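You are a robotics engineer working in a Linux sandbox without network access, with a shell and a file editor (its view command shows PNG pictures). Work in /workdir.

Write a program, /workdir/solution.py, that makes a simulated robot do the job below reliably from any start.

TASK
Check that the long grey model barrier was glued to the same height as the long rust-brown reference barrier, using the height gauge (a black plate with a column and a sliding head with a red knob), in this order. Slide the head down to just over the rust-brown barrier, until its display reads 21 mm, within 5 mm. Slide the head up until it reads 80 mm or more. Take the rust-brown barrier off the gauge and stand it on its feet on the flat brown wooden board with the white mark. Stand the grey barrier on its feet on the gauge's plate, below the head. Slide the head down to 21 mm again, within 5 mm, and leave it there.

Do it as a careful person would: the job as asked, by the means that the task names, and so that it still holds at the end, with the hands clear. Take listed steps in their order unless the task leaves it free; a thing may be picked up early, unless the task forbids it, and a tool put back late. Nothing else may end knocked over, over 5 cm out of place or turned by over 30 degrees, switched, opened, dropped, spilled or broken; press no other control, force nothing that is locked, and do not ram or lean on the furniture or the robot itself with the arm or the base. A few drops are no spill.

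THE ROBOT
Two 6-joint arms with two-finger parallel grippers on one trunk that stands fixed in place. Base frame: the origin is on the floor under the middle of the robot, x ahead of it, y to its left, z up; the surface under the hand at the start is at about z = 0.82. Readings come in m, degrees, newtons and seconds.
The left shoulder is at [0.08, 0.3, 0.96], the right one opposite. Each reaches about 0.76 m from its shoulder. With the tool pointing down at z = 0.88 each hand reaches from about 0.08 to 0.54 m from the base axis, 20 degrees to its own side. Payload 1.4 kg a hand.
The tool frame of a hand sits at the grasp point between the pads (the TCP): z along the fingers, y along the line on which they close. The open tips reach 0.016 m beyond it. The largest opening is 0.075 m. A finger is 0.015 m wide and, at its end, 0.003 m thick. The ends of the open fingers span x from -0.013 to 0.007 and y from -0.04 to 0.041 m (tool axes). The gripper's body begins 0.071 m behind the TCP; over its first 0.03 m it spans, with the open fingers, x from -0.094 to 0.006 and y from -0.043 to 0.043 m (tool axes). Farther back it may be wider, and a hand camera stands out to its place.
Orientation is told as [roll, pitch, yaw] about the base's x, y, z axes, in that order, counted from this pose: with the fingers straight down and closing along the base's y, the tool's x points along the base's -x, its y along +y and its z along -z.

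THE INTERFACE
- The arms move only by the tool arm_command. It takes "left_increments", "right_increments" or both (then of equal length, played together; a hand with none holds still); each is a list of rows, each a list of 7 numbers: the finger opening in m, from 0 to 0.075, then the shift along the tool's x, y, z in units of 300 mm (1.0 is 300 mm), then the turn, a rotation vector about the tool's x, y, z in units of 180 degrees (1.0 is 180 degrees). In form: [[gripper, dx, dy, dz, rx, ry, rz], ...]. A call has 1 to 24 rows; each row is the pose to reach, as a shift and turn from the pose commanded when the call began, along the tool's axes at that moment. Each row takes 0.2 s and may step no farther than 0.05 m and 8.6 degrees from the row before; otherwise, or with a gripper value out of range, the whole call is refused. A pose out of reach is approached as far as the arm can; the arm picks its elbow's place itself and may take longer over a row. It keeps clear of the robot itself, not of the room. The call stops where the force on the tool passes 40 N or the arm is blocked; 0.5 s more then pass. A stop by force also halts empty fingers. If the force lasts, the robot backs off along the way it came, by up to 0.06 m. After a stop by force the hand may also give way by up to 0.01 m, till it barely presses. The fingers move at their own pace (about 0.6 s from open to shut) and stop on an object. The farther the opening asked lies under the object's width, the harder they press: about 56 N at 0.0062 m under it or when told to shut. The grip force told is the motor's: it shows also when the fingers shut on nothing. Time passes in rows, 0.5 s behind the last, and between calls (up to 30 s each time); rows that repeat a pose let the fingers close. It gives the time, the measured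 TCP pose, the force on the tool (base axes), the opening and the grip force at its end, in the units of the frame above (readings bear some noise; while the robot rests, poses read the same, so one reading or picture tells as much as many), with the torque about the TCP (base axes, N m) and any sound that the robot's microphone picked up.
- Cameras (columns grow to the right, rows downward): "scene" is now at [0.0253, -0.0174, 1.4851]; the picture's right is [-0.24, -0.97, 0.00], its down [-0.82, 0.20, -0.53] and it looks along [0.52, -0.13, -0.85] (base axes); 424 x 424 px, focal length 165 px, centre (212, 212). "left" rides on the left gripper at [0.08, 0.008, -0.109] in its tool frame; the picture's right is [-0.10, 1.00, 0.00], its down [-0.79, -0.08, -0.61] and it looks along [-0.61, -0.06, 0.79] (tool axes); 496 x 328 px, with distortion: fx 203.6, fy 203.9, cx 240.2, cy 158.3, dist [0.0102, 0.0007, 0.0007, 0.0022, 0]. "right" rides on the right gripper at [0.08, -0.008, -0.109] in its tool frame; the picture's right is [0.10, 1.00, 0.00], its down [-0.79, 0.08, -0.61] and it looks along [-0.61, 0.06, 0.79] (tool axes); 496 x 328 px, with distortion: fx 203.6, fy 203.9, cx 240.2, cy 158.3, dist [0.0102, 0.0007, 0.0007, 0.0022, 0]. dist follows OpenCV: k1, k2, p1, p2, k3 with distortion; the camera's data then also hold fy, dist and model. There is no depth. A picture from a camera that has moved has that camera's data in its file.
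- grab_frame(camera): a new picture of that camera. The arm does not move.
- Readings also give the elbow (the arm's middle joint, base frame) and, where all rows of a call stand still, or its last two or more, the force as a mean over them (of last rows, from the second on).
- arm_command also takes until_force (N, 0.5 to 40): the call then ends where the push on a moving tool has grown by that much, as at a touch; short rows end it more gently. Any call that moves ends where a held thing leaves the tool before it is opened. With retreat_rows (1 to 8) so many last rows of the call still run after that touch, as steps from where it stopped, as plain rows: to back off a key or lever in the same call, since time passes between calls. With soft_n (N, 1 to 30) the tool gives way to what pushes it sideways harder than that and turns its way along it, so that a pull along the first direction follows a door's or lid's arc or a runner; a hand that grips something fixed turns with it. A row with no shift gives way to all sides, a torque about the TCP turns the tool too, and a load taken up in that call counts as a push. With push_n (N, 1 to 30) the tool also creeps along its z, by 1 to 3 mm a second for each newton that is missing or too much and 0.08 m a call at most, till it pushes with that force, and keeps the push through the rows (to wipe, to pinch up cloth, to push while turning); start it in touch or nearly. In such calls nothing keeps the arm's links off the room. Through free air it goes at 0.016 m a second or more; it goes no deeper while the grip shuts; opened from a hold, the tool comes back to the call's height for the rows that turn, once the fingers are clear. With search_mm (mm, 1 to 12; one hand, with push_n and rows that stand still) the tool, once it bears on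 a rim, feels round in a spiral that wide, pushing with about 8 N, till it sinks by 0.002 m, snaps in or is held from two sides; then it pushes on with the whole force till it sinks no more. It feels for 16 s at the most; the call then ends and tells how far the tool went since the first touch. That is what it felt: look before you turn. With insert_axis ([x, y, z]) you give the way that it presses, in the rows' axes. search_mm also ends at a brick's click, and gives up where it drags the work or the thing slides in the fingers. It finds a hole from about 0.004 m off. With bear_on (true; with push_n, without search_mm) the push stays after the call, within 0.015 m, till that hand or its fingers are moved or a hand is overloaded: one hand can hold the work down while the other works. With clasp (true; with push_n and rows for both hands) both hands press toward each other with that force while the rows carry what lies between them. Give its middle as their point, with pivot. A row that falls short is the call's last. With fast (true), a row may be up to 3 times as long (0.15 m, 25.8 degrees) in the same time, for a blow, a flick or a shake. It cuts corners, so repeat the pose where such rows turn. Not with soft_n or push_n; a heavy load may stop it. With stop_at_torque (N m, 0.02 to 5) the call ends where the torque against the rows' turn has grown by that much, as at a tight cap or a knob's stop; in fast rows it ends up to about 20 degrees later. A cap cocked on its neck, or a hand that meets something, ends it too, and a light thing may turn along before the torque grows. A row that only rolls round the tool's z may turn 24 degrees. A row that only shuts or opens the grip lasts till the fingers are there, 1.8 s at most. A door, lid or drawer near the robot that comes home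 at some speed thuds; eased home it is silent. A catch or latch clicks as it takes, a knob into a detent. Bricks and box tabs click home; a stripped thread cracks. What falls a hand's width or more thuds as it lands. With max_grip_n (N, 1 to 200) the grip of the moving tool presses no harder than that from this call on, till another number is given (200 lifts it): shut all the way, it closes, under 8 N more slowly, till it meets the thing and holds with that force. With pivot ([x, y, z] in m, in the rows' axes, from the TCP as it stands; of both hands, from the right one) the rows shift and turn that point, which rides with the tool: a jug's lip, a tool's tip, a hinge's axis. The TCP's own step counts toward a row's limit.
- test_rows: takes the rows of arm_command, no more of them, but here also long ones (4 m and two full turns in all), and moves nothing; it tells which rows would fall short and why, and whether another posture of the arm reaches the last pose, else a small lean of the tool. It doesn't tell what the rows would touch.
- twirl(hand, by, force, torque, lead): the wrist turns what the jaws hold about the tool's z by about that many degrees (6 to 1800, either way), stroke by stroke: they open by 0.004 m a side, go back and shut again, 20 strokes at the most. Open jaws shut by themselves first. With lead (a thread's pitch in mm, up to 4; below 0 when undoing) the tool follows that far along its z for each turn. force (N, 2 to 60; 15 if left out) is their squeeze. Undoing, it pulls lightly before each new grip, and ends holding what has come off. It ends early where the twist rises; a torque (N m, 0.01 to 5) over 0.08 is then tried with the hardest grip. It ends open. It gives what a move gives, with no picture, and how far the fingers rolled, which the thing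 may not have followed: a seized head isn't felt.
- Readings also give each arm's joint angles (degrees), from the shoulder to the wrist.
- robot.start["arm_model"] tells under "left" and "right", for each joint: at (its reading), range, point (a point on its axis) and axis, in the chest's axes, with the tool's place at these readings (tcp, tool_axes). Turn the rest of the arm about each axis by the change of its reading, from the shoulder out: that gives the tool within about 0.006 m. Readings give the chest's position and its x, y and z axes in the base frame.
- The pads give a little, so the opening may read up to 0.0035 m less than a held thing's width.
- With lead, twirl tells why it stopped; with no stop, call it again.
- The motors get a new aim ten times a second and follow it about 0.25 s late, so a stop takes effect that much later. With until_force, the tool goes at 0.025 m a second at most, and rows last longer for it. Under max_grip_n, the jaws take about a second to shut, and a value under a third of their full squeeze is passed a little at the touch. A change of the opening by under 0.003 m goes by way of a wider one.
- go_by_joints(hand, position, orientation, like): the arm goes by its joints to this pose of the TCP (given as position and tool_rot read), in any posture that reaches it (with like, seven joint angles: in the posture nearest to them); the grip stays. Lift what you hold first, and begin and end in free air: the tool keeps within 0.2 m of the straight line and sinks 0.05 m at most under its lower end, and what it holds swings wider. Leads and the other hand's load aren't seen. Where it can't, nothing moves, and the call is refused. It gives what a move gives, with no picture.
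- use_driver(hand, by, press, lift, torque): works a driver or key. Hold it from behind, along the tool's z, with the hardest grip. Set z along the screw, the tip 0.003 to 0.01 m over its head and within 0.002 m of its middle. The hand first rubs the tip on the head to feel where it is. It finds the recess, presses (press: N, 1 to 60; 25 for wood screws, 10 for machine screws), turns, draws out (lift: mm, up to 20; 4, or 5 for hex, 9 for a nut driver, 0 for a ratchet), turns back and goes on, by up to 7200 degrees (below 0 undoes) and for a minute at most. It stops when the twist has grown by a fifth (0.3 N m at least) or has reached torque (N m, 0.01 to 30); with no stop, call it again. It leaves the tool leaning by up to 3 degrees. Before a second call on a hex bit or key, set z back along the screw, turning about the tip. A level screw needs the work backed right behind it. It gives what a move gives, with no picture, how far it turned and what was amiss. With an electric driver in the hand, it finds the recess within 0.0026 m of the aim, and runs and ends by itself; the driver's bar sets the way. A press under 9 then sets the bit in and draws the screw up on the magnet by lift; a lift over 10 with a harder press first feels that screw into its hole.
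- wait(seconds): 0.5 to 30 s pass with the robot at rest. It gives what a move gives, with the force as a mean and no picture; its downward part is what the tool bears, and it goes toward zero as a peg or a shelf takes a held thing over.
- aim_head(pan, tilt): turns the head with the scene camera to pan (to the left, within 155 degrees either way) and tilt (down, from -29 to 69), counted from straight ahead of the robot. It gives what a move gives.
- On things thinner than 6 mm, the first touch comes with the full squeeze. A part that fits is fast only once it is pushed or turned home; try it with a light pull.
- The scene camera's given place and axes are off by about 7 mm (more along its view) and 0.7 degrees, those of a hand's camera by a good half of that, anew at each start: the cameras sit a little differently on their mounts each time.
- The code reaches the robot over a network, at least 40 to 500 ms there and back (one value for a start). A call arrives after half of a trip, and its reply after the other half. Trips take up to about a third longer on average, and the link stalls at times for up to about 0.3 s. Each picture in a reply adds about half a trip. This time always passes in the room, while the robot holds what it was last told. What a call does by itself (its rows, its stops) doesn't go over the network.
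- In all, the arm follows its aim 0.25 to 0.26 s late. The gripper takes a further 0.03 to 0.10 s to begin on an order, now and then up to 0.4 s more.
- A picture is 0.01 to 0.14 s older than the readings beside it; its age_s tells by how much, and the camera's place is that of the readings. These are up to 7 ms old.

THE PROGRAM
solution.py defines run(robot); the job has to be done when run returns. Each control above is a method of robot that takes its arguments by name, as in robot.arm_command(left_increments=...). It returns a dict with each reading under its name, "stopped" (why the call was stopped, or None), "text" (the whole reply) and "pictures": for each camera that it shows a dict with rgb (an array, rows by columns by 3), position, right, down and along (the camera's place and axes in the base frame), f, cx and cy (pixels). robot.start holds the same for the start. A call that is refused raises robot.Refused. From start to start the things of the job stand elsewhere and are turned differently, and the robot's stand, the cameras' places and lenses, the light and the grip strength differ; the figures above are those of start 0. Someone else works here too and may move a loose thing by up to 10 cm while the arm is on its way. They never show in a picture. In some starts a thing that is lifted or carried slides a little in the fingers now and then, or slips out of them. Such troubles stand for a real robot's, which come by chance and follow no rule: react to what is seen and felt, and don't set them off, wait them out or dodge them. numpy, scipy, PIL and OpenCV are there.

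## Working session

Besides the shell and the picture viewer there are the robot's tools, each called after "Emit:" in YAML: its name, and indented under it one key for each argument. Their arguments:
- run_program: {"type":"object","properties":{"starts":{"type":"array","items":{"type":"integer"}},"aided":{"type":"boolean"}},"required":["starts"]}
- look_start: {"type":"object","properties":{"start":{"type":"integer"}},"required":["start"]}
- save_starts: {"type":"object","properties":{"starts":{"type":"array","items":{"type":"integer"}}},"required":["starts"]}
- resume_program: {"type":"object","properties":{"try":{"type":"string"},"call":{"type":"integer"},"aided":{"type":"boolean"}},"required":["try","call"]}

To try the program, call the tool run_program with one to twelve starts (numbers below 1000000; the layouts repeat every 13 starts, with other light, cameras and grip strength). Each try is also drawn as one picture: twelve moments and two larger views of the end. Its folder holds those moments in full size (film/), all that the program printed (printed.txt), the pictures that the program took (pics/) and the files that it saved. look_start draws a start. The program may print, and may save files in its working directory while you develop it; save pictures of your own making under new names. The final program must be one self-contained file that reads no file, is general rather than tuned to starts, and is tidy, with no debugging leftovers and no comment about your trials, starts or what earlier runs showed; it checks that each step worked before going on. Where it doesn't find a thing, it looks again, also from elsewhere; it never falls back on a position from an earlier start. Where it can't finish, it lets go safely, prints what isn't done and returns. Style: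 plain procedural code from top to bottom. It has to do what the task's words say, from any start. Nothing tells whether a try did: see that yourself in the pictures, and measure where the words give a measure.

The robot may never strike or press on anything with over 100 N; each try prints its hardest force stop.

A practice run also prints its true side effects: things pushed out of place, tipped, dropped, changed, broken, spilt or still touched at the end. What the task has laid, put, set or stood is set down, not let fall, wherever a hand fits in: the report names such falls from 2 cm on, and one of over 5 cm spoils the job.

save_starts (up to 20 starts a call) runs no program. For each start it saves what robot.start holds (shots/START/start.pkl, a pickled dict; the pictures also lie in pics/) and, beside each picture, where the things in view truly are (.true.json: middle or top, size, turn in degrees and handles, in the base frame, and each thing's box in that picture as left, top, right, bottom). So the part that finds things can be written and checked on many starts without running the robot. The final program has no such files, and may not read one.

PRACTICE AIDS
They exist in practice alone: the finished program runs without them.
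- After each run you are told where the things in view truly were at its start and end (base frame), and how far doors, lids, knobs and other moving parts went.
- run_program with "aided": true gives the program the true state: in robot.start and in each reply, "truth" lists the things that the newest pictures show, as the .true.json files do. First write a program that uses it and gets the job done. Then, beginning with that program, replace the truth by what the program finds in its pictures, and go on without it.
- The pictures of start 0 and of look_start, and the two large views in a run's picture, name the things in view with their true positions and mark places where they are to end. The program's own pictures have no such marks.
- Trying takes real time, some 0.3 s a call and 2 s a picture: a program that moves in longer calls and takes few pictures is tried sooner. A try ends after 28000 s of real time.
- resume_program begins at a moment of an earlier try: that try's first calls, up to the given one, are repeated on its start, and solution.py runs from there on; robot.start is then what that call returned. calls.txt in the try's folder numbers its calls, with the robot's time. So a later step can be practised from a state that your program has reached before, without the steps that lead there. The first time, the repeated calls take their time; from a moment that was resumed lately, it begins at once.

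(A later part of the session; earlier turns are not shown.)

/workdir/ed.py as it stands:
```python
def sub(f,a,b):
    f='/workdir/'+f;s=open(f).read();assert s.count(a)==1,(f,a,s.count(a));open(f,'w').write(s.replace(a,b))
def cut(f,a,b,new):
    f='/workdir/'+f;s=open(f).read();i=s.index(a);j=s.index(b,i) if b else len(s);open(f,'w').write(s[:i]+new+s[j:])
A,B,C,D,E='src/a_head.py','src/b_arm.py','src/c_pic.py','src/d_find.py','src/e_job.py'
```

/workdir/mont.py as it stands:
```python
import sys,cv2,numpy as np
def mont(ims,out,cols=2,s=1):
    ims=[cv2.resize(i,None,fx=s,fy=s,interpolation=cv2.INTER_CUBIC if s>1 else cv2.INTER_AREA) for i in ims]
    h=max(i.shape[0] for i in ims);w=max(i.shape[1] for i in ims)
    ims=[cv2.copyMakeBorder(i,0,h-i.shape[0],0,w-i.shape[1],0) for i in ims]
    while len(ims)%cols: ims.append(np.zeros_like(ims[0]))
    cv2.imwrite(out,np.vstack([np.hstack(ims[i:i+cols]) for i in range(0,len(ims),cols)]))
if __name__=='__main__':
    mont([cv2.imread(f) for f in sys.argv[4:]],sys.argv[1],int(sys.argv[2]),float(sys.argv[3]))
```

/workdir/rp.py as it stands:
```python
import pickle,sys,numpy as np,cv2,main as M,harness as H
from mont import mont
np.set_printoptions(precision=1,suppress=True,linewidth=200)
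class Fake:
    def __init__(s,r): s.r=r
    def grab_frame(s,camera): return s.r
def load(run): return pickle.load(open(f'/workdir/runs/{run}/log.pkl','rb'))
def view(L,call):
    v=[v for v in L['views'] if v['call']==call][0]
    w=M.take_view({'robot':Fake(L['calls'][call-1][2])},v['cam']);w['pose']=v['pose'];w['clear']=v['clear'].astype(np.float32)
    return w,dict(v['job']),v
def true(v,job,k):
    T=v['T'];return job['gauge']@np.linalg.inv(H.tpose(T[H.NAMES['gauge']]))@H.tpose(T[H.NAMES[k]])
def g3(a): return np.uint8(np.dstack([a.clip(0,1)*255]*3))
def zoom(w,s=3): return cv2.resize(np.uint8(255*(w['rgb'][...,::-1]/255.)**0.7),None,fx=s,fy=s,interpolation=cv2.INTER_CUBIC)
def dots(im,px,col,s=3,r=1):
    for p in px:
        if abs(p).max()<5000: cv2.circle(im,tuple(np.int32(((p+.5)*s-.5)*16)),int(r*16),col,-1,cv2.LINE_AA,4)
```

```bash
cd /workdir && sed -n 420,760p solution.py
```

```text
    """Where the plate's cool grey top ends near each pixel, and whether it does."""
    offsets = np.arange(-reach - 1, reach + 1.01, 0.25)
    across = pixels[:, None] + normals[:, None] * offsets[:, None]
    strip = np.array([across + t * normals[:, None, ::-1] * [1, -1] for t in (-1.5, 0, 1.5)])
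    sharp = hidden[:, None] & (reach <= 3)  # brightness is the sharper cue, but farther out shadows mislead it
    brightness = view["rgb"][..., 0] ** np.float32(2.2)
    profile = np.where(sharp, sample(brightness, strip), -sample(view["cool"], strip)).mean(0)
    rise = profile[:, 8:] - profile[:, :-8]
    near_peak = abs(np.arange(rise.shape[1]) - rise.argmax(1)[:, None]) <= 4
    weight = (rise - 0.75 * rise.max(1, keepdims=True)).clip(1e-6) * near_peak
    edges = pixels + normals * (weight @ offsets[4:-4] / weight.sum(1))[:, None]
    return edges, sample(view["cool"], edges - 3 * normals) - sample(view["cool"], edges + 3 * normals) > 0.07


def learn(arm, slopes, misses):
    """Update the arm's errors from misses of unit spread, given how each error changes them."""
    arm["doubt"] = np.linalg.inv(slopes.T @ slopes + np.linalg.inv(arm["doubt"]))
    arm["error"] = arm["error"] + arm["doubt"] @ slopes.T @ misses


def locate_hand(job, arm, view, search):
    """Update the arm's errors so that the plate's edges fit the picture. Tells whether they do."""
    view["pose"], steps = hand_camera(arm)
    trial, view = dict(arm), dict(view)
    if search:
        step = rough_step(job, view, search * steps @ arm["doubt"] @ steps.T)
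        learn(trial, steps / 1e-4, step / 1e-4)
        view["pose"], steps = hand_camera(trial)
    clear = view["clear"] * (1 - gauge_mask(job, view)) * (abs(view["hue"] + 0.05) < 0.25)
    for holder in job["arms"]:
        if holder["load"] is not None:
            clear = clear * (1 - covered(view, corners(pinch_pose(holder) @ holder["load"], BARRIER), 3))
    for reach in 9, 6, 4, 3, 3:
        points, pixels, normals, sides, hidden = plate_edges(job, view)
        edges, found = find_edges(view, pixels, normals, hidden, reach)
        in_sight = sample(clear, edges + 3 * normals) * sample(clear, edges - 3 * normals) > 0.99
        miss = ((edges - pixels) * normals).sum(1)
        trust = (found & in_sight) / (1 + (2 * miss / reach) ** 2)
        slopes = trust[:, None] * np.einsum("ni,nij->nj", normals, pixel_slopes(view, points, view["pose"])) @ steps
        misses = trust * miss + slopes @ (trial["error"] - arm["error"])
        trial = dict(arm)
        learn(trial, slopes / 0.4, misses / 0.4)
        view["pose"], steps = hand_camera(trial)
    miss = ((edges - project(view, points)) * normals).sum(1)
    shown, fitting = np.bincount(sides, in_sight), np.bincount(sides, found & in_sight & (abs(miss) < 1.2))
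    if fitting.sum() < 0.6 * shown.sum() or np.sum(fitting > 3) < 2 or np.any(fitting < 0.3 * shown - 4):
        return False
    learn(arm, slopes / EDGE_SPREAD, misses / EDGE_SPREAD)
    return True


def look(job, arm, must_locate=True):
    """A picture from a hand, which also corrects where that hand is thought to be."""
    view = take_view(job, arm["name"])
    tool, steps = chain(arm, arm["angles"])
    finer = between(tool, view["pose"] @ np.linalg.inv(arm["mount"]))  # the camera's pose is told with more digits
    arm["angles"] = arm["angles"] + np.linalg.lstsq(steps, finer, rcond=0.02)[0]
    kept = np.ones(len(ERROR_SPREAD))
    kept[PLAY] = kept[FLEX] = 0.97 * np.exp(-abs(arm["angles"] - arm["seen_at"]).max() / (10 * DEG))
    arm["doubt"] = arm["doubt"] * np.outer(kept, kept) + np.diag((1 - kept ** 2) * ERROR_SPREAD ** 2)
    arm["error"], arm["seen_at"] = arm["error"] * kept, arm["angles"]
    view["pose"] = hand_camera(arm)[0]
    view["clear"] = 1 - hands_mask(job, view)
    view["located"] = any(locate_hand(job, arm, view, search) for search in ((0, 4) if arm["calibrated"] else (1, 3)))
    view["pose"] = hand_camera(arm)[0]
    if must_locate and not view["located"]:
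        raise Trouble(f"the {arm['name']} hand's camera does not see the gauge where it was")
    return view


def find_fingertips(arm, views):
    """Update the camera's mount from where the open fingertips show against bright backgrounds."""
    bright = np.max([view["bright"] for view in views], axis=0)
    half = arm["width"] / 2
    tips = np.array([(0.006, side * (half + 0.0012), 0.016) for side in (1, -1)])
    mount = nudge(arm["mount"], arm["error"][MOUNT])
    expected, seen = project(views[0], tips, mount), []
    for left, top in np.int32(project(views[0], tips, arm["mount"])) - 22:
        patch = bright[top:top + 45, left:left + 45]
        patch = ramp(patch / np.median(patch), 0.75, 0.4)
        labels = cv2.connectedComponents(np.uint8(patch > 0.5))[1]
        rows, columns = np.nonzero(labels == 1 + np.bincount(labels[-1], minlength=2)[1:].argmax())
        if len(rows) < 30 or rows.min() < 3 or np.ptp(columns[rows < rows.min() + 3]) > 10:
            return False
        end, column = rows.min(), columns[rows < rows.min() + 3].mean()
        row = end + 1.5 - patch[end - 2:end + 2, round(column) - 1:round(column) + 2].max(1).sum()
        seen.append((left + column, top + row))
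    slopes = np.zeros((4, len(ERROR_SPREAD)))
    slopes[:, MOUNT] = pixel_slopes(views[0], tips, mount).reshape(4, 6)
    learn(arm, slopes / 0.3, (seen - expected).ravel() / 0.3)
    return True


# ---------------------------------------------------------------- finding things

def plan_grid(middle, reach, cell):
    """Points of a level, square map."""
    x, y = np.mgrid[-reach:reach:cell, -reach:reach:cell]
    return np.stack([x, y, np.zeros_like(x)], -1) + middle


def plan_map(views, key, grid):
    """What the views show under this key on a level map, and where any of them sees the map."""
    total, weight = 0, 0
    for view in views:
        local = inward(view["pose"], grid)
        pixels = to_pixels(view, local)
        share = sample(view["clear"], pixels) * (local[..., 2] > 0) / (local ** 2).sum(-1)
        total, weight = total + share * sample(view[key], pixels), weight + share
    return np.float32(total / (weight + 1e-6)), np.float32(weight > 0.1)


def find_rectangle(views, key, grid, size, rim, headings, allowed=True):
    """The rectangle on a map that stands out most from its rim: its contrast and its pose."""
    values, seen = plan_map(views, key, grid)
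    cell = grid[1, 0, 0] - grid[0, 0, 0]
    reach = int((np.hypot(*size) / 2 + 1.5 * rim) / cell) + 1
    x, y = np.mgrid[-reach:reach + 1, -reach:reach + 1] * cell
    best = -np.inf, None
    for angle in headings * DEG:
        across, along = x * np.cos(angle) + y * np.sin(angle), y * np.cos(angle) - x * np.sin(angle)
        beyond = np.maximum(abs(across) - size[0] / 2, abs(along) - size[1] / 2)
        inner = ramp(beyond, cell / 2, -cell / 2)
        outer = ramp(beyond - rim, cell / 2, -cell / 2) - inner
        inner, outer = inner / inner.sum(), outer / outer.sum()
        inside = cv2.filter2D(values, -1, inner) / (0.7 * cv2.filter2D(seen, -1, inner) + 0.3)
        around = cv2.filter2D(values, -1, outer) / (0.9 * cv2.filter2D(seen, -1, outer) + 0.1)
        contrast = (inside - around) * allowed
        at = np.unravel_index(contrast.argmax(), contrast.shape)
        if contrast[at] > best[0]:
            best = contrast[at], shift(*grid[at]) @ turn(0, 0, angle)
    return best


def crop_views(views, key, region):
    """What each view shows under this key of a region, given by a box's corners."""
    crops = []
    for view in views:
        mask = paint(view["light"].shape, [project(view, region)]) * view["clear"]
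        if mask.sum() > 150:
            left, top, width, height = cv2.boundingRect(np.uint8(mask))
            window = np.s_[top:top + height, left:left + width]
            values = view[key][window][mask[window] > 0]
            crops.append((view, (left, top), mask[window] > 0, values - values.mean()))
    return crops


def match_shape(crops, shape, pose):
    """How well a shape's silhouette correlates with the crops, and how much of them it explains."""
    solids, sums = corners(pose, shape), np.array([0, 1e-6, 1e-6])
    for view, origin, mask, values in crops:
        fine = paint(np.multiply(mask.shape, 3), (project(view, solids) - origin) * 3 + 1)
        drawn = blur(cv2.resize(fine, mask.shape[::-1], interpolation=cv2.INTER_AREA), 0.9)[mask]
        drawn -= drawn.mean()
        span = np.linalg.norm(view["pose"][:3, 3] - pose[:3, 3])
        sums += span * np.array([drawn @ values, drawn @ drawn, values @ values])
    return {"pose": pose, "match": sums[0] / np.sqrt(sums[1] * sums[2]), "strength": sums[0] / np.sqrt(sums[1])}


def strongest(fits):
    return max(fits, key=lambda fit: fit["strength"])


def fit_shape(crops, shape, pose, sizes=(0.004, 0.002, 0.001, 0.0005)):
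    """Slide and turn a shape on its support, in steps of these sizes, until it best matches the crops."""
    along = pose[:3, 1]
    moves = np.array([np.r_[along[1], -along[0], 0, 0, 0, 0], np.r_[3 * along, 0, 0, 0], [0, 0, 0, 0, 0, 12]])
    moves = np.vstack([moves, moves[0] + moves[2], moves[0] - moves[2]])
    fit = match_shape(crops, shape, pose)
    for size in sizes:
        for _ in range(12):
            last = fit
            for step in np.vstack([moves, -moves]) * size:
                fit = strongest([fit, match_shape(crops, shape, nudge(fit["pose"], step))])
            if fit is last:
                break
    return fit


def find_gauge(job):
    """Find the dark plate and its red knob with the head camera, turning the head if need be."""
    for pan, tilt in (0, 50), (-20, 55), (20, 55), (0, 35):
        job["robot"].aim_head(pan=pan, tilt=tilt)
        view = take_view(job, "scene")
        view["plate"] = (1 - view["wood"]) * ramp(view["light"], -0.3, -0.55) * ramp(view["red"], -0.55, -0.4)
        grid = plan_grid((0.55, 0, BENCH_Z + 0.015), 0.4, 0.005)
        contrast, top = find_rectangle([view], "plate", grid, (0.135, 0.25), 0.02, np.arange(-60, 61, 4))
        pose = top @ shift(0, 0, -0.015)
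        crops = crop_views([view], "plate", corners(pose, [((-0.07, -0.15, 0), (0.085, 0.15, PLATE_TOP))])[0])
        job["gauge"] = fit_shape(crops, PLATE + COLUMN, pose)["pose"]
        job["reading"] = knob_height(job, view, 2.5)
        if contrast > 0.5 and job["reading"] is not None:
            return
    del job["gauge"]
    raise Trouble("the height gauge was not found")


def knob_height(job, view, spread=1.0):
    """The head's reading as told by the height of its red knob; None if the knob does not show."""
    red = blur(ramp(view["red"], 0.25, 0.5) * ramp(view["bright"], 0.15, 0.25), spread)
    readings = np.arange(0, 0.1, 0.0005)
    ring = [(0.03 + 0.008 * np.cos(a), y, 0.045 + 0.008 * np.sin(a))
            for a in np.arange(8) * np.pi / 4 for y in (-0.052, -0.045, -0.038)]
    points = np.array([outward(head_pose(job, reading), ring) for reading in readings])
    scores = sample(red, project(view, points)).mean(1)
    if scores.max() < 0.35 / spread ** 2:
        return None
    return np.average(readings, weights=(scores - 0.7 * scores.max()).clip(0))


def find_board(job, views):
    """The board is a redder and darker wood than the bench, with a white mark in its middle."""
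    for view in views:
        brown = ramp(blur(view["hue"], 1), 0.005, 0.03) * ramp(view["light"], -0.06, -0.18) * view["wood"]
        white = ramp(view["warmth"], -0.25, -0.4) * ramp(view["light"], -0.15, 0.05)
        view["board"] = np.maximum(brown, white)
    grid = plan_grid(outward(job["gauge"], (-0.1, 0, BOARD_TOP)), 0.4, 0.004)
    contrast, top = find_rectangle(views, "board", grid, (0.1, 0.25), 0.015, np.arange(-90, 90, 4))
    if contrast < 0.3:
        raise Trouble("the board was not found")
    pose = top @ shift(0, 0, -BOARD_TOP)
    crops = crop_views(views, "board", corners(pose, [((-0.07, -0.15, 0), (0.07, 0.15, BOARD_TOP))])[0])
    job["board"] = facing_robot(fit_shape(crops, BOARD, pose)["pose"])


def mark_barrier(job, view, colour):
    """A copy of the view that tells how much each pixel looks like the barrier of this colour."""
    view = dict(view, clear=view["clear"] * (1 - gauge_mask(job, view)))
    if colour == "rust":
        lit = ramp(view["bright"], 0.13, 0.2)
        view["barrier"] = ramp(view["hue"], 0.08, 0.25) * ramp(view["red"], 0.12, 0.35) * lit
        return view
    span = np.linalg.norm(view["pose"][:3, 3] - outward(job["gauge"], (-0.06, 0, 0)))
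    size = int(0.018 * view["f"] / span) * 2 + 1
    plate = covered(view, corners(job["gauge"], [((-0.06, -0.125, PLATE_TOP), (0.06, 0.125, PLATE_TOP))]), 3)
    cool = -view["warmth"].clip(-0.6, 0.05) * (1 - plate) * view["clear"]
    thin = cv2.morphologyEx(np.pad(cool, size, "edge"), cv2.MORPH_TOPHAT, np.ones((size, size)))
    on_wood = ramp(thin[size:-size, size:-size], 0.08, 0.35) * ramp(view["light"], 0.3, 0.15)
    middle = cv2.erode(plate, np.ones((13, 13))) * view["clear"]
    level = blur(view["light"] * middle, size / 3) / (blur(middle, size / 3) + 1e-6)
    on_plate = ramp(view["light"] - level, 0.05, 0.25) * ramp(view["warmth"], -0.1, -0.25)
    view["barrier"] = np.where(plate > 0, on_plate, on_wood)
    green = cv2.dilate(np.float32(blur(view["hue"], 1) < -0.3), np.ones((7, 7)))
    view["clear"] *= np.maximum(1 - np.maximum(plate, green), middle) * (1 - covered(view, corners(job["board"], MARK)))
    return view


def support_height(job, points):
    """The height of what lies under each point."""
    low = np.asarray(points) * [1, 1, 0] + [0, 0, BENCH_Z + 0.001]
    on_plate, on_board = distance(job["gauge"], PLATE, low) < 0, distance(job["board"], BOARD, low) < 0
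    return BENCH_Z + np.maximum(PLATE_TOP * on_plate, BOARD_TOP * on_board)


def barrier_crops(views, pose):
    return crop_views(views, "barrier", corners(pose, [((-0.03, -0.17, 0), (0.025, 0.17, 0.022))])[0])


def fit_barrier(crops, shape, pose):
    """Fit a barrier to the crops, anywhere along the line of this pose."""
    pose = fit_shape(crops, shape, pose, [0.003])["pose"]
    fit = strongest(match_shape(crops, shape, pose @ shift(0, y, 0)) for y in np.arange(-0.1, 0.101, 0.004))
    return fit_shape(crops, shape, fit["pose"], [0.0015, 0.0005])


def fallen_poses(pose):
    """The ways in which a barrier can lie on its face or its back with its rail where this one has it."""
    for flip, roll in itertools.product((0, np.pi), (-93 * DEG, 103 * DEG)):
        fallen = pose @ shift(RAIL_X, 0, 0) @ turn(0, 0, flip) @ turn(0, roll, 0) @ shift(-RAIL_X, 0, -RAIL_Z)
        yield shift(0, 0, pose[2, 3] - corners(fallen, BARRIER)[..., 2].min()) @ fallen


def barrier_guesses(job, views):
    """The likeliest poses of a barrier on the bench, on the board and on the plate."""
    for height in 0, BOARD_TOP, PLATE_TOP:
        grid = plan_grid(outward(job["gauge"], (-0.1, 0, height + RAIL_Z)), 0.34, 0.003)
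        allowed = np.isclose(support_height(job, grid), BENCH_Z + height)
        allowed &= np.linalg.norm(grid - grid.mean((0, 1)), axis=-1) < 0.25
        contrast, rail = find_rectangle(views, "barrier", grid, (0.008, 0.21), 0.008, np.arange(-90, 90, 3), allowed)
        if contrast > 0.12:
            yield from (rail @ turn(0, 0, flip) @ shift(-RAIL_X, 0, -RAIL_Z) for flip in (0, np.pi))


def find_barrier(job, views, colour):
    """Find a barrier where it was or, failing that, anywhere near the gauge, and check that it is on its feet."""
    views, shape, fits = [mark_barrier(job, view, colour) for view in views], PAINTED[colour], []
    for guess in itertools.chain([job[colour]] if colour in job else [], barrier_guesses(job, views)):
        fit = fit_barrier(barrier_crops(views, guess), shape, guess)
        supported = abs(support_height(job, fit["pose"][:3, 3]) - fit["pose"][2, 3]) < 0.002
        if supported and fit["match"] > 0.45 and fit["strength"] > 3:
            fits.append(fit)
            if guess is job.get(colour) and fit["match"] > 0.76:
                break
    if not fits:
        raise Trouble(f"the {colour} barrier was not found")
    pose = max(fits, key=lambda fit: fit["strength"] * fit["match"] ** 2)["pose"]
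    crops = barrier_crops(views, pose)
    fallen = strongest(fit_barrier(crops, shape, lying) for lying in fallen_poses(pose))
    if fallen["match"] > 1.05 * match_shape(crops, shape, pose)["match"]:
        raise Trouble(f"the {colour} barrier seems to have fallen over")
    job[colour] = pose


def find_head(job, views):
    """Take the gauge's reading from the height of its head over the plate."""
    readings = [reading for reading in (knob_height(job, view) for view in views) if reading is not None]
    if not readings or np.ptp(readings) > 0.008:
        raise Trouble("the gauge's knob was not found")
    job["reading"] = np.median(readings)
# ---------------------------------------------------------------- choosing grips

def hand_balls(arm, gap):
    """The hand as balls (middle in the pinch point's axes, radius): fingers, palm, wrist and camera."""
    edge = np.vstack([np.linspace(a, b, 9) for a, b in zip(FINGER, np.roll(FINGER, -1, axis=0))])
    balls = [(x, side * (gap / 2 + out), z, 0) for x, z, thick in edge for out in (0, thick) for side in (1, -1)]
    balls += [(x, y, -0.086, 0.015) for x in np.linspace(-0.081, -0.007, 5) for y in np.linspace(-0.03, 0.03, 5)]
    balls += [(-0.044, 0, z, 0.033) for z in (-0.12, -0.145, -0.17)]
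    balls += [(x, 0, -0.12, 0.008) for x in np.linspace(0, 0.07, 6)]
    balls += [(*outward(arm["mount"], (0, 0, -0.012)), 0.018)]
    return np.array(balls) - np.r_[PINCH, 0]


def clearance(balls, hand, obstacles):
    points = outward(hand, balls[:, :3])
    return min((distance(pose, shape, points) - balls[:, 3]).min() for pose, shape in obstacles)


def side_grip(arm, lean, tilt):
    """The hand closing along x, camera on top, leaning to its own side and tilted towards the robot."""
    side = arm["side"]
    return turn(0, -tilt, 0) @ turn(-side * lean, 0, 0) @ turn(0, 0, side * np.pi / 2) @ TOOL_DOWN


def choose_knob_grip(job, arm):
    """The hand's pose on the knob, in the head's axes, that best reaches the whole slide."""
    balls, options = hand_balls(arm, KNOB_GAP), []
    for lean, tilt in itertools.product((15, 25, 35), (30, 40, 50)):
        grip = shift(*np.mean(KNOB[0], axis=0)) @ side_grip(arm, lean * DEG, tilt * DEG) @ shift(-0.001, 0, 0.004)
        cost = 0.1 * (lean - tilt)
        for reading in LOW_READING, HIGH_READING:
            aim = head_pose(job, reading) @ grip
```

```bash
cd /workdir && sed -n 760,1100p solution.py
```

```text
            aim = head_pose(job, reading) @ grip
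            miss = between(aim, pinch_pose(arm, solve(arm, aim, arm["zero"])))
            room = clearance(balls, aim, [(job["gauge"] @ shift(0, 0, BARRIER_TOP), PLATE)])
            cost += np.linalg.norm(miss[3:]) / DEG + 1000 * (np.linalg.norm(miss[:3]) + max(0, 0.018 - room))
        options.append((cost, grip))
    cost, grip = min(options, key=lambda option: option[0])
    if cost > 25:
        raise Trouble("the knob is out of reach")
    return grip


def rail_grip(arm, barrier, grip):
    """The hand's pose on a standing barrier's rail."""
    lean = grip["lean"]
    heel = (PINCH[0] - FINGER[1, 0]) * np.sin(lean) + (FINGER[1, 1] - PINCH[2]) * np.cos(lean)
    rail = facing_robot(barrier @ shift(RAIL_X, 0, grip["height"] + heel))
    return rail @ shift(0, grip["along"], 0) @ side_grip(arm, lean, 3 * DEG)


def rail_gap(barrier):
    """How far to open the fingers around a rail: on the bench there is less room."""
    return 0.018 if barrier[2, 3] < BENCH_Z + 0.001 else 0.032


def grip_cost(job, arm, grip, barrier, slack, neighbour):
    """How badly a grip suits a barrier in this pose: how far the arm falls short, and how near it comes to things."""
    aim = rail_grip(arm, barrier, grip)
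    hand = pinch_pose(arm, solve(arm, aim, arm["zero"]))
    miss, balls = between(aim, hand), hand_balls(arm, rail_gap(barrier))
    high = [(job["gauge"], COLUMN), (head_pose(job), CASE + PROBE + KNOB)]
    low = [(job["gauge"], PLATE), (neighbour, BARRIER)]
    crowding = [0.014 - clearance(balls, shift(0, 0, 0.012) @ hand, high),
                0.011 - clearance(balls[balls[:, 2] < -0.02], hand, low),
                0.008 - clearance(hand_balls(arm, 0.003), hand, [(barrier, POSTS)])]
    cost = 1000 * np.linalg.norm(miss[:3]) + (np.linalg.norm(miss[3:5]) / (7 * DEG)) ** 2 + 2 * (miss[5] / slack) ** 2
    return cost + np.sum((np.clip(crowding, 0, None) / 0.002) ** 2)


def choose_rail_grip(job, colour, goal, slack):
    """The hand and grip that best suit a barrier and its goal, where it may stand askew by the slack."""
    barrier, neighbour, options = job[colour], job["rust" if colour == "grey" else "grey"], []
    for arm, lean, along in itertools.product(job["arms"], np.arange(12, 31, 3) * DEG, np.arange(-0.04, 0.041, 0.004)):
        grip = {"lean": lean, "along": along, "height": 0.005}
        pinch = rail_grip(arm, barrier, grip)[:3, 3]
        if barrier[2, 3] < BENCH_Z + 0.001 and distance(job["board"], BOARD, (*pinch[:2], BENCH_Z)) < 0.019:
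            grip["height"] = BOARD_TOP + 0.001
        cost = 60 * abs(along) + 0.05 * lean / DEG + 300 * grip["height"]
        cost += grip_cost(job, arm, grip, barrier, 5 * DEG, neighbour)
        cost += grip_cost(job, arm, grip, goal, slack, neighbour)
        options.append((cost, arm, grip))
    cost, arm, grip = min(options, key=lambda option: option[0])
    if cost > 50:
        raise Trouble(f"no grip reaches both the {colour} barrier and its place")
    return arm, grip


# ---------------------------------------------------------------- the steps

def lookout(job, arm, back, aside, height, pitch):
    """A pose on the arm's own side from which its camera faces the things in front of the gauge."""
    place = shift(*outward(job["gauge"], (-back, arm["side"] * aside, height)))
    bearing = heading(job["gauge"]) - arm["side"] * np.arctan2(aside, back - 0.04)
    return place @ turn(0, 0, bearing) @ turn(0, -pitch * DEG, 0) @ TOOL_DOWN


def go_in(job, arm, aims):
    """Go through these aims, and note them as the way back."""
    for aim in aims:
        move(job, arm, aim)
        arm["way_out"].append(aim)


def withdraw(job, arm):
    """Let go, back out the way the hand came and park it clear of the work, looking at it."""
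    if arm["gap"] == 0:
        relax(job, arm)
        set_gap(job, arm, min(arm["width"] + 0.02, WIDE))
    while arm["way_out"]:
        move(job, arm, arm["way_out"][-1])
        arm["way_out"].pop()
    arm["gap"], arm["load"] = WIDE, None
    if "gauge" in job:
        park = lookout(job, arm, *PARK)
        if np.linalg.norm(between(pinch_pose(arm), park)[:3]) > 0.03:
            move(job, arm, park, pace=0.035)


def calibrate(job, arm):
    """Learn the arm's errors by looking at its fingertips, and at the plate from several sides."""
    arm["error"], arm["doubt"] = np.zeros(len(ERROR_SPREAD)), arm["first_doubt"]
    views, located = [take_view(job, arm["name"])], 0
    for place in LOOKOUTS:
        move(job, arm, lookout(job, arm, *place), pace=0.035)
        views.append(look(job, arm, must_locate=False))
        located += views[-1]["located"]
        if located >= 3 and find_fingertips(arm, views):
            arm["calibrated"] = True
            return
    raise Trouble(f"the {arm['name']} hand's camera does not find the plate")


def park_hands(job):
    """Park both hands and give their pictures. If they have lost the gauge, find it and calibrate them."""
    for arm in job["arms"]:
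        withdraw(job, arm)
    views = [look(job, arm, must_locate=False) for arm in job["arms"] if arm["calibrated"]]
    if sum(view["located"] for view in views) == 2:
        return views
    for arm in job["arms"]:
        arm["calibrated"] = False
    find_gauge(job)
    for arm in job["arms"]:
        calibrate(job, arm)
        withdraw(job, arm)
    return [look(job, arm) for arm in job["arms"]]


def survey(job):
    """Find everything anew with the parked hands, and from other places if that is not enough."""
    views = park_hands(job)
    for place, arm in itertools.product(LOOKOUTS, job["arms"]):
        try:
            find_head(job, views)
            find_board(job, views + [take_view(job, "scene")])
            find_barrier(job, views, "rust")
            find_barrier(job, views, "grey")
            return
        except Trouble as trouble:
            print(f"Looking again: {trouble}.")
        move(job, arm, lookout(job, arm, *place), pace=0.035)
        views = views[-2:] + [look(job, arm)]
        withdraw(job, arm)
    raise DeadEnd("the knob, the board and both barriers on their feet are not to be seen from anywhere")


def slide_head(job, goal):
    """Take the knob, which is on the right, and slide the head in shrinking steps until it is at the goal."""
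    arm = job["arms"][1]
    grip = choose_knob_grip(job, arm)
    near = shift(0, -0.012, 0) @ grip @ shift(0, 0, -0.035)
    arm["gap"] = KNOB_GAP
    go_in(job, arm, [head_pose(job, 0.07) @ shift(-0.04, -0.08, 0.01) @ near])
    look(job, arm)
    go_in(job, arm, [head_pose(job) @ near])
    for aim, within in (shift(0, -0.005, 0) @ grip @ shift(0, 0, -0.008), 0.003), (grip, 0.002):
        find_head(job, [look(job, arm)])
        settle(job, arm, head_pose(job) @ aim, within)
    set_gap(job, arm, 0)
    way = np.sign(goal - job["reading"])
    for _ in range(14):
        if not 0.012 < arm["width"] < 0.023:
            raise Trouble("the knob is not in the fingers")
        arm["way_out"][-1] = pinch_pose(arm) @ np.linalg.inv(grip) @ near
        find_head(job, [look(job, arm)])
        left = (goal - job["reading"]) * way
        if left < 0.0028:
            relax(job, arm)
            set_gap(job, arm, KNOB_GAP)
            return
        step = way * min(0.75 * (left - 0.0008), 0.025)
        move(job, arm, shift(0, 0, step) @ pinch_pose(arm, arm["aim"]), pace=0.005, free=False)
    raise Trouble(f"the head stays at {job['reading'] * 1000:.0f} mm")


def holds_rail(arm):
    return 0.001 < arm["width"] < 0.0034


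def goal_pose(job, place):
    """Where a barrier is to stand on the board or on the gauge."""
    if place == "board":
        return job["board"] @ shift(0, 0, BOARD_TOP)
    return job["gauge"] @ shift(PROBE_X, 0, PLATE_TOP)


def at_height(pose, height):
    return shift(0, 0, height - pose[2, 3]) @ pose


def way_to(job, arm, aim):
    """The way to a spot over an aim that passes in front of the gauge's head."""
    ahead, left = job["gauge"][:3, :2].T
    back = max(0, inward(job["gauge"], aim[:3, 3])[0] + 0.085)
    before = shift(*-back * ahead) @ at_height(aim, BENCH_Z + 0.07)
    return [shift(*0.08 * arm["side"] * left - 0.02 * ahead + (0, 0, 0.02)) @ before, before, shift(0, 0, 0.025) @ aim]


def watch(job, arm):
    """Pictures from both hands, of which the one that is at work must be located."""
    return [look(job, each, must_locate=each is arm) for each in job["arms"]]


def take_barrier(job, arm, colour, grip):
    """Close in on a barrier, finding it anew at each stage, and pinch its rail."""
    aim = rail_grip(arm, job[colour], grip)
    arm["gap"] = rail_gap(job[colour])
    go_in(job, arm, way_to(job, arm, aim)[:2])
    for height in 0.025, 0.005, 0:
        find_barrier(job, watch(job, arm), colour)
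        planned, aim = aim, rail_grip(arm, job[colour], grip)
        if np.linalg.norm(between(planned, aim) * [1, 1, 1, 0.1, 0.1, 0.1]) > 0.015:
            raise Trouble(f"the {colour} barrier is not where it was")
        arm["way_out"] = way_to(job, arm, aim)
        settle(job, arm, shift(0, 0, height) @ aim)
    set_gap(job, arm, 0.007)
    set_gap(job, arm, 0)
    if not holds_rail(arm):
        raise Trouble(f"the fingers missed the {colour} barrier's rail")
    arm["load"] = np.linalg.inv(at_height(aim, pinch_pose(arm)[2, 3])) @ job[colour]


def carry_barrier(job, arm, colour, place):
    """Lift the held barrier over the plate's rim and carry it until it hangs over its place."""
    pose = job[colour]
    for _ in range(4):
        move(job, arm, at_height(pose, BENCH_Z + PLATE_TOP + 0.016) @ np.linalg.inv(arm["load"]), pace=0.012)
        if not holds_rail(arm):
            raise Trouble(f"the {colour} barrier slipped out of the fingers")
        views = watch(job, arm)
        if place == "board":
            find_board(job, views)
        goal = goal_pose(job, place) @ turn(0, 0, 0 if pose[0, 0] > 0 else np.pi)
        if np.linalg.norm(between(pose, goal) * [1, 1, 0, 0, 0, 0.1]) < 0.015:
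            return goal
        pose = goal
    raise Trouble(f"the {place} keeps moving")


def set_down(job, arm, colour, pose):
    """Lower the held barrier onto its feet in this pose and let it go."""
    aim = pose @ np.linalg.inv(arm["load"])
    arm["way_out"] = way_to(job, arm, aim)
    with contextlib.suppress(Trouble):  # the feet may touch early
        settle(job, arm, shift(0, 0, 0.006) @ aim)
    look(job, arm, must_locate=False)
    for depth in 0.001, 0.004, 0.007:
        move(job, arm, shift(0, 0, -depth) @ aim, pace=0.004, free=False)
        if pinch_pose(arm)[2, 3] < aim[2, 3] + 0.002:
            break
    relax(job, arm)
    set_gap(job, arm, 0.007)
    set_gap(job, arm, rail_gap(pose))
    job[colour], arm["load"] = pose, None


def move_barrier(job, colour, place):
    """Stand a barrier in its place; if that fails on the way, stand it back where it was."""
    arm, grip = choose_rail_grip(job, colour, goal_pose(job, place), 10 * DEG if place == "board" else 2.5 * DEG)
    take_barrier(job, arm, colour, grip)
    try:
        goal = carry_barrier(job, arm, colour, place)
    except Trouble:
        if holds_rail(arm):
            move(job, arm, at_height(job[colour] @ np.linalg.inv(arm["load"]), pinch_pose(arm)[2, 3]), pace=0.012)
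            set_down(job, arm, colour, job[colour])
        raise
    set_down(job, arm, colour, goal)


# ---------------------------------------------------------------- the job

def stands_on(job, colour, place, room):
    """Whether both of a barrier's feet are within this room, across and along, of its place."""
    feet = inward(goal_pose(job, place), corners(job[colour], FEET).mean(1))
    return np.all(abs(feet) < (*room, 0.003))


def first_open_step(job):
    """The number of the first step that is not done, judged by how things stand now."""
    low, high = abs(job["reading"] - LOW_READING) < 0.0043, job["reading"] > 0.084
    if job["step"] == 0 and not (low and stands_on(job, "rust", "gauge", (0.025, 0.12))):
        return 0
    if not stands_on(job, "rust", "board", (0.04, 0.115)):
        return 2 if high else 1
    if not stands_on(job, "grey", "gauge", (0.014, 0.09)):
        return 3 if high else 1
    return 5 if low else 4


def do_step(job):
    if job["step"] == 0 and not stands_on(job, "rust", "gauge", (0.025, 0.12)):
        if job["reading"] > 0.05:
            move_barrier(job, "rust", "gauge")
        else:
            slide_head(job, HIGH_READING)
    elif job["step"] in (0, 4):
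        slide_head(job, LOW_READING)
    elif job["step"] == 1:
        slide_head(job, HIGH_READING)
    elif job["step"] == 2:
        move_barrier(job, "rust", "board")
    else:
        move_barrier(job, "grey", "gauge")


def run(robot):
    job = {"robot": robot, "arms": [new_arm(robot.start, name) for name in ("left", "right")], "step": 0}
    for _ in range(len(STEPS) + SPARE_ROUNDS):
        try:
            survey(job)
            job["step"] = first_open_step(job)
            if job["step"] == len(STEPS):
                print(f"Done: the head is at {job['reading'] * 1000:.0f} mm over the grey barrier.")
                return
            do_step(job)
        except (Trouble, robot.Refused) as trouble:
            print(f"Trying again: {trouble}.")
        except DeadEnd as reason:
            print(f"Giving up: {reason}.")
            break
    for arm in job["arms"]:
        with contextlib.suppress(Trouble, robot.Refused):
            withdraw(job, arm)
    print("Not done: " + "; ".join(STEPS[job["step"]:]) + ".")
```

```bash
cd /workdir && cat build.sh && cat t_close.py && cat t_fb.py && ls && ls runs 2>/dev/null | tail -50
```

```text
cat /workdir/src/[a-z]_*.py > /workdir/main.py
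from rp import *
import glob,os,re
H.S['f']=open('/dev/null','w')
if not os.path.exists('/tmp/cl.pkl'):
    cases=[]
    for run in sorted(glob.glob('runs/01[235]_*')):
        L=load(os.path.basename(run));calls=[v['call'] for v in L['views']]
        for c,col in re.findall(r'\[(\d+) \d+s\] find_barrier (rust|grey)',open(run+'/dev.txt').read()):
            cs=[k for k in calls if k<=int(c)][-2:];vs=[v for v in L['views'] if v['call'] in cs]
            if min(M.pinch_pose(v['arm'])[2,3] for v in vs)>.95: continue
            cases.append((run[5:],col,dict(views=vs,calls={k-1:L['calls'][k-1] for k in cs}),cs))
    pickle.dump(cases,open('/tmp/cl.pkl','wb'))
cases=pickle.load(open('/tmp/cl.pkl','rb'))
import inspect
src=inspect.getsource(M.match_shape)
def test(power,off):
    exec(src.replace('sums += span *',f'sums += span**{power} *').replace('sums += span ** 2 *',f'sums += span**{power} *'),M.__dict__)
    R={'rust':[],'grey':[]}
    for run,col,L,cs in cases:
        V=[view(L,k) for k in cs];job,v=V[-1][1:];job['arms']=[x[2]['arm'] for x in V]
        for x in V: x[0]['clear']=1-M.hands_mask(job,x[0])
        views=[M.mark_barrier(job,x[0],col) for x in V];g=M.facing_robot(true(v,job,col));k=job[col]@M.shift(0,off,0)
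        fit=M.fit_barrier(M.barrier_crops(views,k),M.PAINTED[col],k);e=M.between(g,fit['pose'])
        R[col].append((fit['match'],e[0]*1000,e[1]*1000))
    for c in R: print(power,off,c,len(R[c]),*[np.array2string(x,precision=2) for x in np.percentile(R[c],[0,5,50,95,100],axis=0).T],flush=True)
for p in sys.argv[2:]: test(float(p),float(sys.argv[1]))
from rp import *
import glob,os,re
H.S['f']=open('/dev/null','w')
for p in sys.argv[1:]:
  for run in sorted(glob.glob('runs/'+p)):
    L=load(os.path.basename(run));calls=[v['call'] for v in L['views']];seen=set();print(run[5:])
    for c in re.findall(r'\[(\d+) \d+s\] find_barrier (?:TROUBLE the )?grey',open(run+'/dev.txt').read()):
        cs=[k for k in calls if k<=int(c)][-2:];V=[view(L,k) for k in cs];job,v=V[-1][1:];T=v['T'][H.NAMES['grey']]
        key=(T['centre'][2]>.84,v['T'][H.NAMES['rust']]['centre'][2]>.845,job['reading']>.04 and T['centre'][2]>.84)
        if key in seen or min(M.pinch_pose(x[2]['arm'])[2,3] for x in V)<.95: continue
        seen.add(key);job.setdefault('board',true(v,job,'board'));g=true(v,job,'grey')
        views=[M.mark_barrier(job,x[0],'grey') for x in V];out=[]
        for guess in [M.goal_pose(job,'gauge'),job['gauge']@M.shift(-.085,.045,0),*M.barrier_guesses(job,views)]:
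            f=M.fit_barrier(M.barrier_crops(views,guess),M.BARRIER,guess);d=np.linalg.norm((f['pose']-g)[:3,3])
            ok=abs(M.support_height(job,f['pose'][:3,3])-f['pose'][2,3])<.002
            out.append(f"{'*' if d<.006 and f['pose'][0,0]>0 else '' if ok else '#'}{f['strength']:.0f}/{f['match']*100:.0f}")
        print('  ',np.int8(key),*out,flush=True)
__pycache__
build.sh
cal0.py
cal1.py
cal2.py
col.py
dev.py
dev_solution.py
ed.py
harness.py
kin.py
main.py
mont.py
ov.py
pics
reach.py
rp.py
runs
sh.sh
shots
solution.py
src
src_v1
src_v2
src_v3
src_v4
start0
t_bar.py
t_close.py
t_ekf.py
t_end.py
t_fb.py
t_fr.py
t_gp.py
t_grip.py
t_grip2.py
t_lag.py
t_model.py
t_ov.py
t_prof.py
t_scene.py
t_slip.py
t_tips.py
v
vis0.py
010_start30
010_start31
010_start32
011_start16
011_start21
011_start26
011_start33
011_start34
011_start35
011_start36
011_start37
011_start38
011_start39
012_start0
012_start13
012_start21
012_start23
012_start26
012_start31
012_start32
012_start33
012_start38
012_start39
013_start40
013_start41
013_start42
013_start43
013_start44
013_start45
013_start46
013_start47
013_start48
013_start49
013_start50
013_start51
014_start104
014_start105
014_start106
014_start107
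014_start108
014_start109
014_start110
014_start111
014_start112
014_start113
014_start114
014_start115
015_start107
015_start108
015_start109
```

```bash
cd /workdir && cp -r src src_v4b && python3 - <<'EOF'
from ed import *
sub(D, """        span = np.linalg.norm(view["pose"][:3, 3] - pose[:3, 3])
        sums += span * np.array([drawn @ values, drawn @ drawn, values @ values])
""", """        span = np.linalg.norm(view["pose"][:3, 3] - pose[:3, 3])
        weight = span ** 2 / 0.3  # a pixel counts by the area that it covers
        sums += weight * np.array([drawn @ values, drawn @ drawn, values @ values])
""")
s=open(D).read()
open(D,'w').write(s.rstrip('\n')+'\n\n\n')
EOF
sh build.sh; diff main.py solution.py
sed -e "s/R\[col\].append((fit\['match'\],/R[col].append((fit['strength'],fit['match'],/" -e "/^    exec(/d" t_close.py > t_close2.py
(time python3 t_close2.py 0 2) 2>&1 | tail -8
```

```text
575,576c575
<         weight = span ** 2 / 0.3  # a pixel counts by the area that it covers
<         sums += weight * np.array([drawn @ values, drawn @ drawn, values @ values])
---
>         sums += span * np.array([drawn @ values, drawn @ drawn, values @ values])
730,731d728
< 
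< 
2.0 0.0 rust 85 [ 6.9   8.13 11.2  14.99 16.86] [0.77 0.81 0.88 0.92 0.93] [-1.93 -1.5  -0.02  0.51  0.61] [-1.56 -1.01  2.5   7.    7.43]
2.0 0.0 grey 75 [ 8.56  9.47 11.34 13.44 14.26] [0.76 0.78 0.85 0.9  0.92] [-1.   -0.95 -0.4   0.38  0.57] [-1.11 -1.04  0.47  2.01  3.51]

real	0m12.074s
user	0m11.839s
sys	0m0.277s
```

```bash
cd /workdir && (time timeout 550 python3 t_fb.py '015_*' '013_start4[0-5]') 2>&1 | tail -70
```

```text
015_start107
   [0 1 0] 5/36 *12/85 *12/85 10/72 6/60 #6/58
   [0 0 0] 0/9 *12/85 *12/85 10/71
   [1 0 1] *11/71 0/39 #10/71 #9/63 2/32 2/29 *12/75 10/63
   [1 0 0] *10/65 0/38 *10/73 8/54
015_start108
   [0 1 0] 5/36 *14/91 *14/91 12/73 #12/80 10/63 7/64 #7/63
   [0 0 0] 0/8 *14/90 *14/90 12/74 #12/79 10/64
   [1 0 1] *11/73 1/53 #10/71 #9/64 1/23 2/27 *11/74 9/64
   [1 0 0] *10/69 1/53 #2/25 #2/28 2/23 2/28 *10/71 8/58
015_start109
   [0 1 0] 4/35 *12/83 *12/83 10/70 #10/75 9/63 5/53 #4/49
   [0 0 0] 0/4 *11/82 *11/82 9/68 #10/72 8/60
   [1 0 1] *12/76 1/49 #11/72 #10/65 *12/78 10/67
   [1 0 0] *10/74 1/48 *11/76 9/62
013_start40
   [0 1 0] 5/36 *12/86 *12/86 10/73 #10/76 8/63 6/60 #5/52
   [0 0 0] 0/0 *12/86 *12/86 10/73 #10/76 9/64
   [1 0 1] *10/73 0/40 6/57 6/59 *10/75 9/64
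   [1 0 0] *9/66 0/39 5/64 6/57 *9/70 7/54
013_start41
   [0 1 0] 4/35 *12/85 *12/85 10/71 #10/75 #9/63 5/54 #5/49
   [0 0 0] 0/8 *12/84 *12/84 10/71 #10/72 #8/61
   [1 0 1] *13/76 1/43 #12/78 #11/71 *13/80 11/67
   [1 0 0] *10/70 1/43 5/63 5/64 *11/75 9/58
013_start42
   [0 1 0] 5/35 *11/85 *11/85 9/71 2/30 2/33 7/67 #6/64
   [0 0 0] #0/27 *11/83 *10/83 9/70
   [1 0 1] *10/73 0/26 #9/70 #8/62 2/25 2/29 *10/75 9/64
   [1 0 0] *9/67 0/31 #2/28 #2/28 2/25 2/26 *9/70 7/56
013_start43
   [0 1 0] 5/37 *14/90 *14/90 11/74 #12/80 9/62 5/58 #5/46
   [0 0 0] 0/16 *13/88 *13/89 11/75 #11/79 9/63
   [1 0 1] *9/73 1/50 #2/31 #2/29 2/27 2/28 *9/76 8/66
   [1 0 0] *8/68 1/52 #2/31 #2/30 2/29 2/29 *9/75 7/58
013_start44
   [0 1 0] 5/35 *12/85 *12/85 10/71 #11/77 9/64 6/61 #6/60
   [0 0 0] 0/13 *12/85 *12/85 10/70 #11/76 9/62
   [1 0 1] *10/73 1/51 #7/59 #8/64 *10/75 9/65
   [1 0 0] *9/66 1/51 *9/68 7/53
013_start45
   [0 1 0] 4/34 *11/85 *11/85 9/71 5/60 #5/56
   [0 0 0] 0/15 *11/85 *11/85 9/71
   [1 0 1] *11/77 0/24 #11/75 #10/68 *12/79 10/68
   [1 0 0] *10/71 0/24 *10/74 8/60

real	1m26.770s
user	1m25.804s
sys	0m0.248s
```

```bash
cd /workdir && cat rp.py && cat harness.py | head -150 && grep -n "find_board" runs/015_start108/dev.txt | head
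```

```text
import pickle,sys,numpy as np,cv2,main as M,harness as H
from mont import mont
np.set_printoptions(precision=1,suppress=True,linewidth=200)
class Fake:
    def __init__(s,r): s.r=r
    def grab_frame(s,camera): return s.r
def load(run): return pickle.load(open(f'/workdir/runs/{run}/log.pkl','rb'))
def view(L,call):
    v=[v for v in L['views'] if v['call']==call][0]
    w=M.take_view({'robot':Fake(L['calls'][call-1][2])},v['cam']);w['pose']=v['pose'];w['clear']=v['clear'].astype(np.float32)
    return w,dict(v['job']),v
def true(v,job,k):
    T=v['T'];return job['gauge']@np.linalg.inv(H.tpose(T[H.NAMES['gauge']]))@H.tpose(T[H.NAMES[k]])
def g3(a): return np.uint8(np.dstack([a.clip(0,1)*255]*3))
def zoom(w,s=3): return cv2.resize(np.uint8(255*(w['rgb'][...,::-1]/255.)**0.7),None,fx=s,fy=s,interpolation=cv2.INTER_CUBIC)
def dots(im,px,col,s=3,r=1):
    for p in px:
        if abs(p).max()<5000: cv2.circle(im,tuple(np.int32(((p+.5)*s-.5)*16)),int(r*16),col,-1,cv2.LINE_AA,4)
import sys,pickle,time,traceback;sys.path.insert(0,'/workdir')
import numpy as np, main as M
np.set_printoptions(precision=1,suppress=True,linewidth=200)
NAMES={'rust':'rusty model barrier','grey':'grey model barrier','board':'diorama base board','gauge':'height gauge','head':'height gauge head'}
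S={'T':{},'calls':[],'views':[],'job':None,'t':0}
def tpose(t): return M.shift(t['centre'][0],t['centre'][1],t['foot_top_z'][0])@M.turn(0,0,np.radians(t['yaw']+90))
def terr(job,k):
    T=S['T']
    if NAMES[k] not in T or k not in job or job[k] is None: return 'no truth'
    a=M.facing_robot(np.linalg.inv(job['gauge'])@job[k]);b=M.facing_robot(np.linalg.inv(tpose(T[NAMES['gauge']]))@tpose(T[NAMES[k]]))
    d=M.between(b,a);return f"err {d[:3]*1000} {np.degrees(d[5]):.1f} x{job[k][0,0]:.0f} tilt{T[NAMES[k]]['tilt']}"
def log(*a): print(f"[{len(S['calls'])} {S['t']:.0f}s]",*a,file=S['f'],flush=True)
class Rob:
    def __init__(s,r): s.r=r;s.start=r.start;s.Refused=r.Refused;s.tr(r.start)
    def tr(s,o):
        for t in o.get('truth') or []:
            old=S['T'].get(t['name'])
            if old and t['name'] in NAMES.values() and 'yaw' in t and (old['centre'],old['yaw'],old['tilt'])!=(t['centre'],t['yaw'],t['tilt']): log('   TRUE',t['name'],t['centre'],t['yaw'],'tilt',t['tilt'],t['foot_top_z'])
            S['T'][t['name']]=t
    def __getattr__(s,n):
        def f(**k):
            o=getattr(s.r,n)(**k);S['calls'].append((n,k,o));S['t']=o.get('t',S['t']);s.tr(o)
            if o['stopped']: log('STOPPED',o['stopped'])
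            for l in o['text'].split('\n'):
                if not l.startswith(('t:','left_','right_','chest','head pan','taken','left joints allow','right joints allow')): log('TEXT',l[:300])
            return o
        return f
def wrap(name,after):
    if not hasattr(M,name): return
    fn=getattr(M,name)
    def g(*a,**k):
        t=time.process_time()
        if isinstance(a[0],dict) and 'robot' in a[0]: S['job']=a[0]
        try: r=fn(*a,**k)
        except M.Trouble as e:
            log(name,'TROUBLE',e,fits());raise
        m=after(r,*a,**k)
        if m: log(name,m,'cpu%.1f'%(time.process_time()-t) if time.process_time()-t>.5 else '')
        return r
    setattr(M,name,g)
_fb=M.fit_barrier;S['fits']=[]
def fb(*a):
    r=_fb(*a);S['fits'].append(r);return r
M.fit_barrier=fb
def fits():
    F,S['fits']=sorted(S['fits'],key=lambda f:-f['strength']*f['match']**2),[]
    return ' '.join(f"{'s' if f['pose'][2,2]>.9 else 'L'}{f['strength']:.1f}m{f['match']:.2f}" for f in F[:3])
_look=M.look
def look(job,arm,must_locate=True):
    b=M.pinch_pose(arm);v=_look(job,arm,False);p=M.pinch_pose(arm)
    v['call']=len(S['calls']);S['views'].append(dict(call=len(S['calls']),cam=arm['name'],pose=v['pose'],clear=v['clear']>.5,T=dict(S['T']),job={k:x for k,x in job.items() if k in('gauge','reading','board','rust','grey')},arm=dict(arm)))
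    log('look',arm['name'][0],v.get('located'),'at',M.inward(job['gauge'],p[:3,3])*1000,'d',(p-b)[:3,3]*1000)
    if must_locate and not v['located']: raise M.Trouble('gauge lost')
    return v
M.look=look
def mv(r,job,arm,aim,*a,**k):
    d=M.between(aim,M.pinch_pose(arm));return f"{arm['name'][0]} err {d[:3]*1000} rot {np.degrees(d[3:])} F {S['calls'][-1][2][arm['name']+'_ft_force']} dq {np.degrees(arm['angles']-arm['aim'])}"
wrap('move',mv)
wrap('set_gap',lambda r,job,arm,g,*a,**k:f"{g} -> {arm['width']} {S['calls'][-1][2][arm['name']+'_grip_force']}N")
wrap('find_gauge',lambda r,job:f"{job['gauge'][:3,3]*1000} {np.degrees(M.heading(job['gauge'])):.1f} {job['reading']:.4f} true {S['T'].get('height gauge',{}).get('centre')}")
wrap('calibrate',lambda r,job,arm:f"off {np.degrees(arm['error'][:6])} stand {arm['error'][12:15]*1000} mount {arm['error'][15:18]*1000} {np.degrees(arm['error'][18:21])}")
wrap('find_board',lambda r,job,*a,**k:f"{terr(job,'board')}")
wrap('find_barrier',lambda r,job,v,c,*a,**k:f"{c} {fits()} {terr(job,c)}")
wrap('find_head',lambda r,job,*a,**k:f"{job['reading']*1000:.1f} true {S['T'].get(NAMES['head'],{}).get('now')}")
wrap('choose_rail_grip',lambda r,*a,**k:f"{r[0]['name']} { {k:round(float(v),3) for k,v in r[1].items() if np.isscalar(v)} }")
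wrap('choose_knob_grip',lambda r,*a,**k:f"z {r[:3,2]*10}")
def run(robot,fn=None):
    S['f']=open('dev.txt','w');t=time.process_time()
    try: (fn or M.run)(Rob(robot))
    except Exception: log(traceback.format_exc());print(traceback.format_exc()[-400:])
    print('END',[(k,S['T'].get(NAMES[k],{}).get('tilt')) for k in ('rust','grey')])
    log('cpu',time.process_time()-t)
    pickle.dump(dict(start=robot.start,calls=S['calls'],views=S['views']),open('log.pkl','wb'))
21:[21 33s] find_board err [ 0.2 -4.5  0. ] 0.3 x1 tilt0 
53:[46 79s] find_board err [ 0.2 -4.5  0. ] 0.3 x1 tilt0 
91:[75 127s] find_board err [ 0.2 -4.5  0. ] 0.3 x1 tilt0 
121:[97 165s] find_board err [2.2 5.9 0. ] 0.1 x1 tilt0 
126:[100 171s] find_board err [ 0.5 11.1  0. ] 0.3 x1 tilt0 
147:[117 199s] find_board err [ 0.7 -4.4  0. ] 0.3 x1 tilt0 
202:[158 267s] find_board err [ 0.3 -4.5  0. ] 0.1 x1 tilt0 
237:[185 314s] find_board err [ 0.2 -4.5  0. ] -0.1 x1 tilt0 
```

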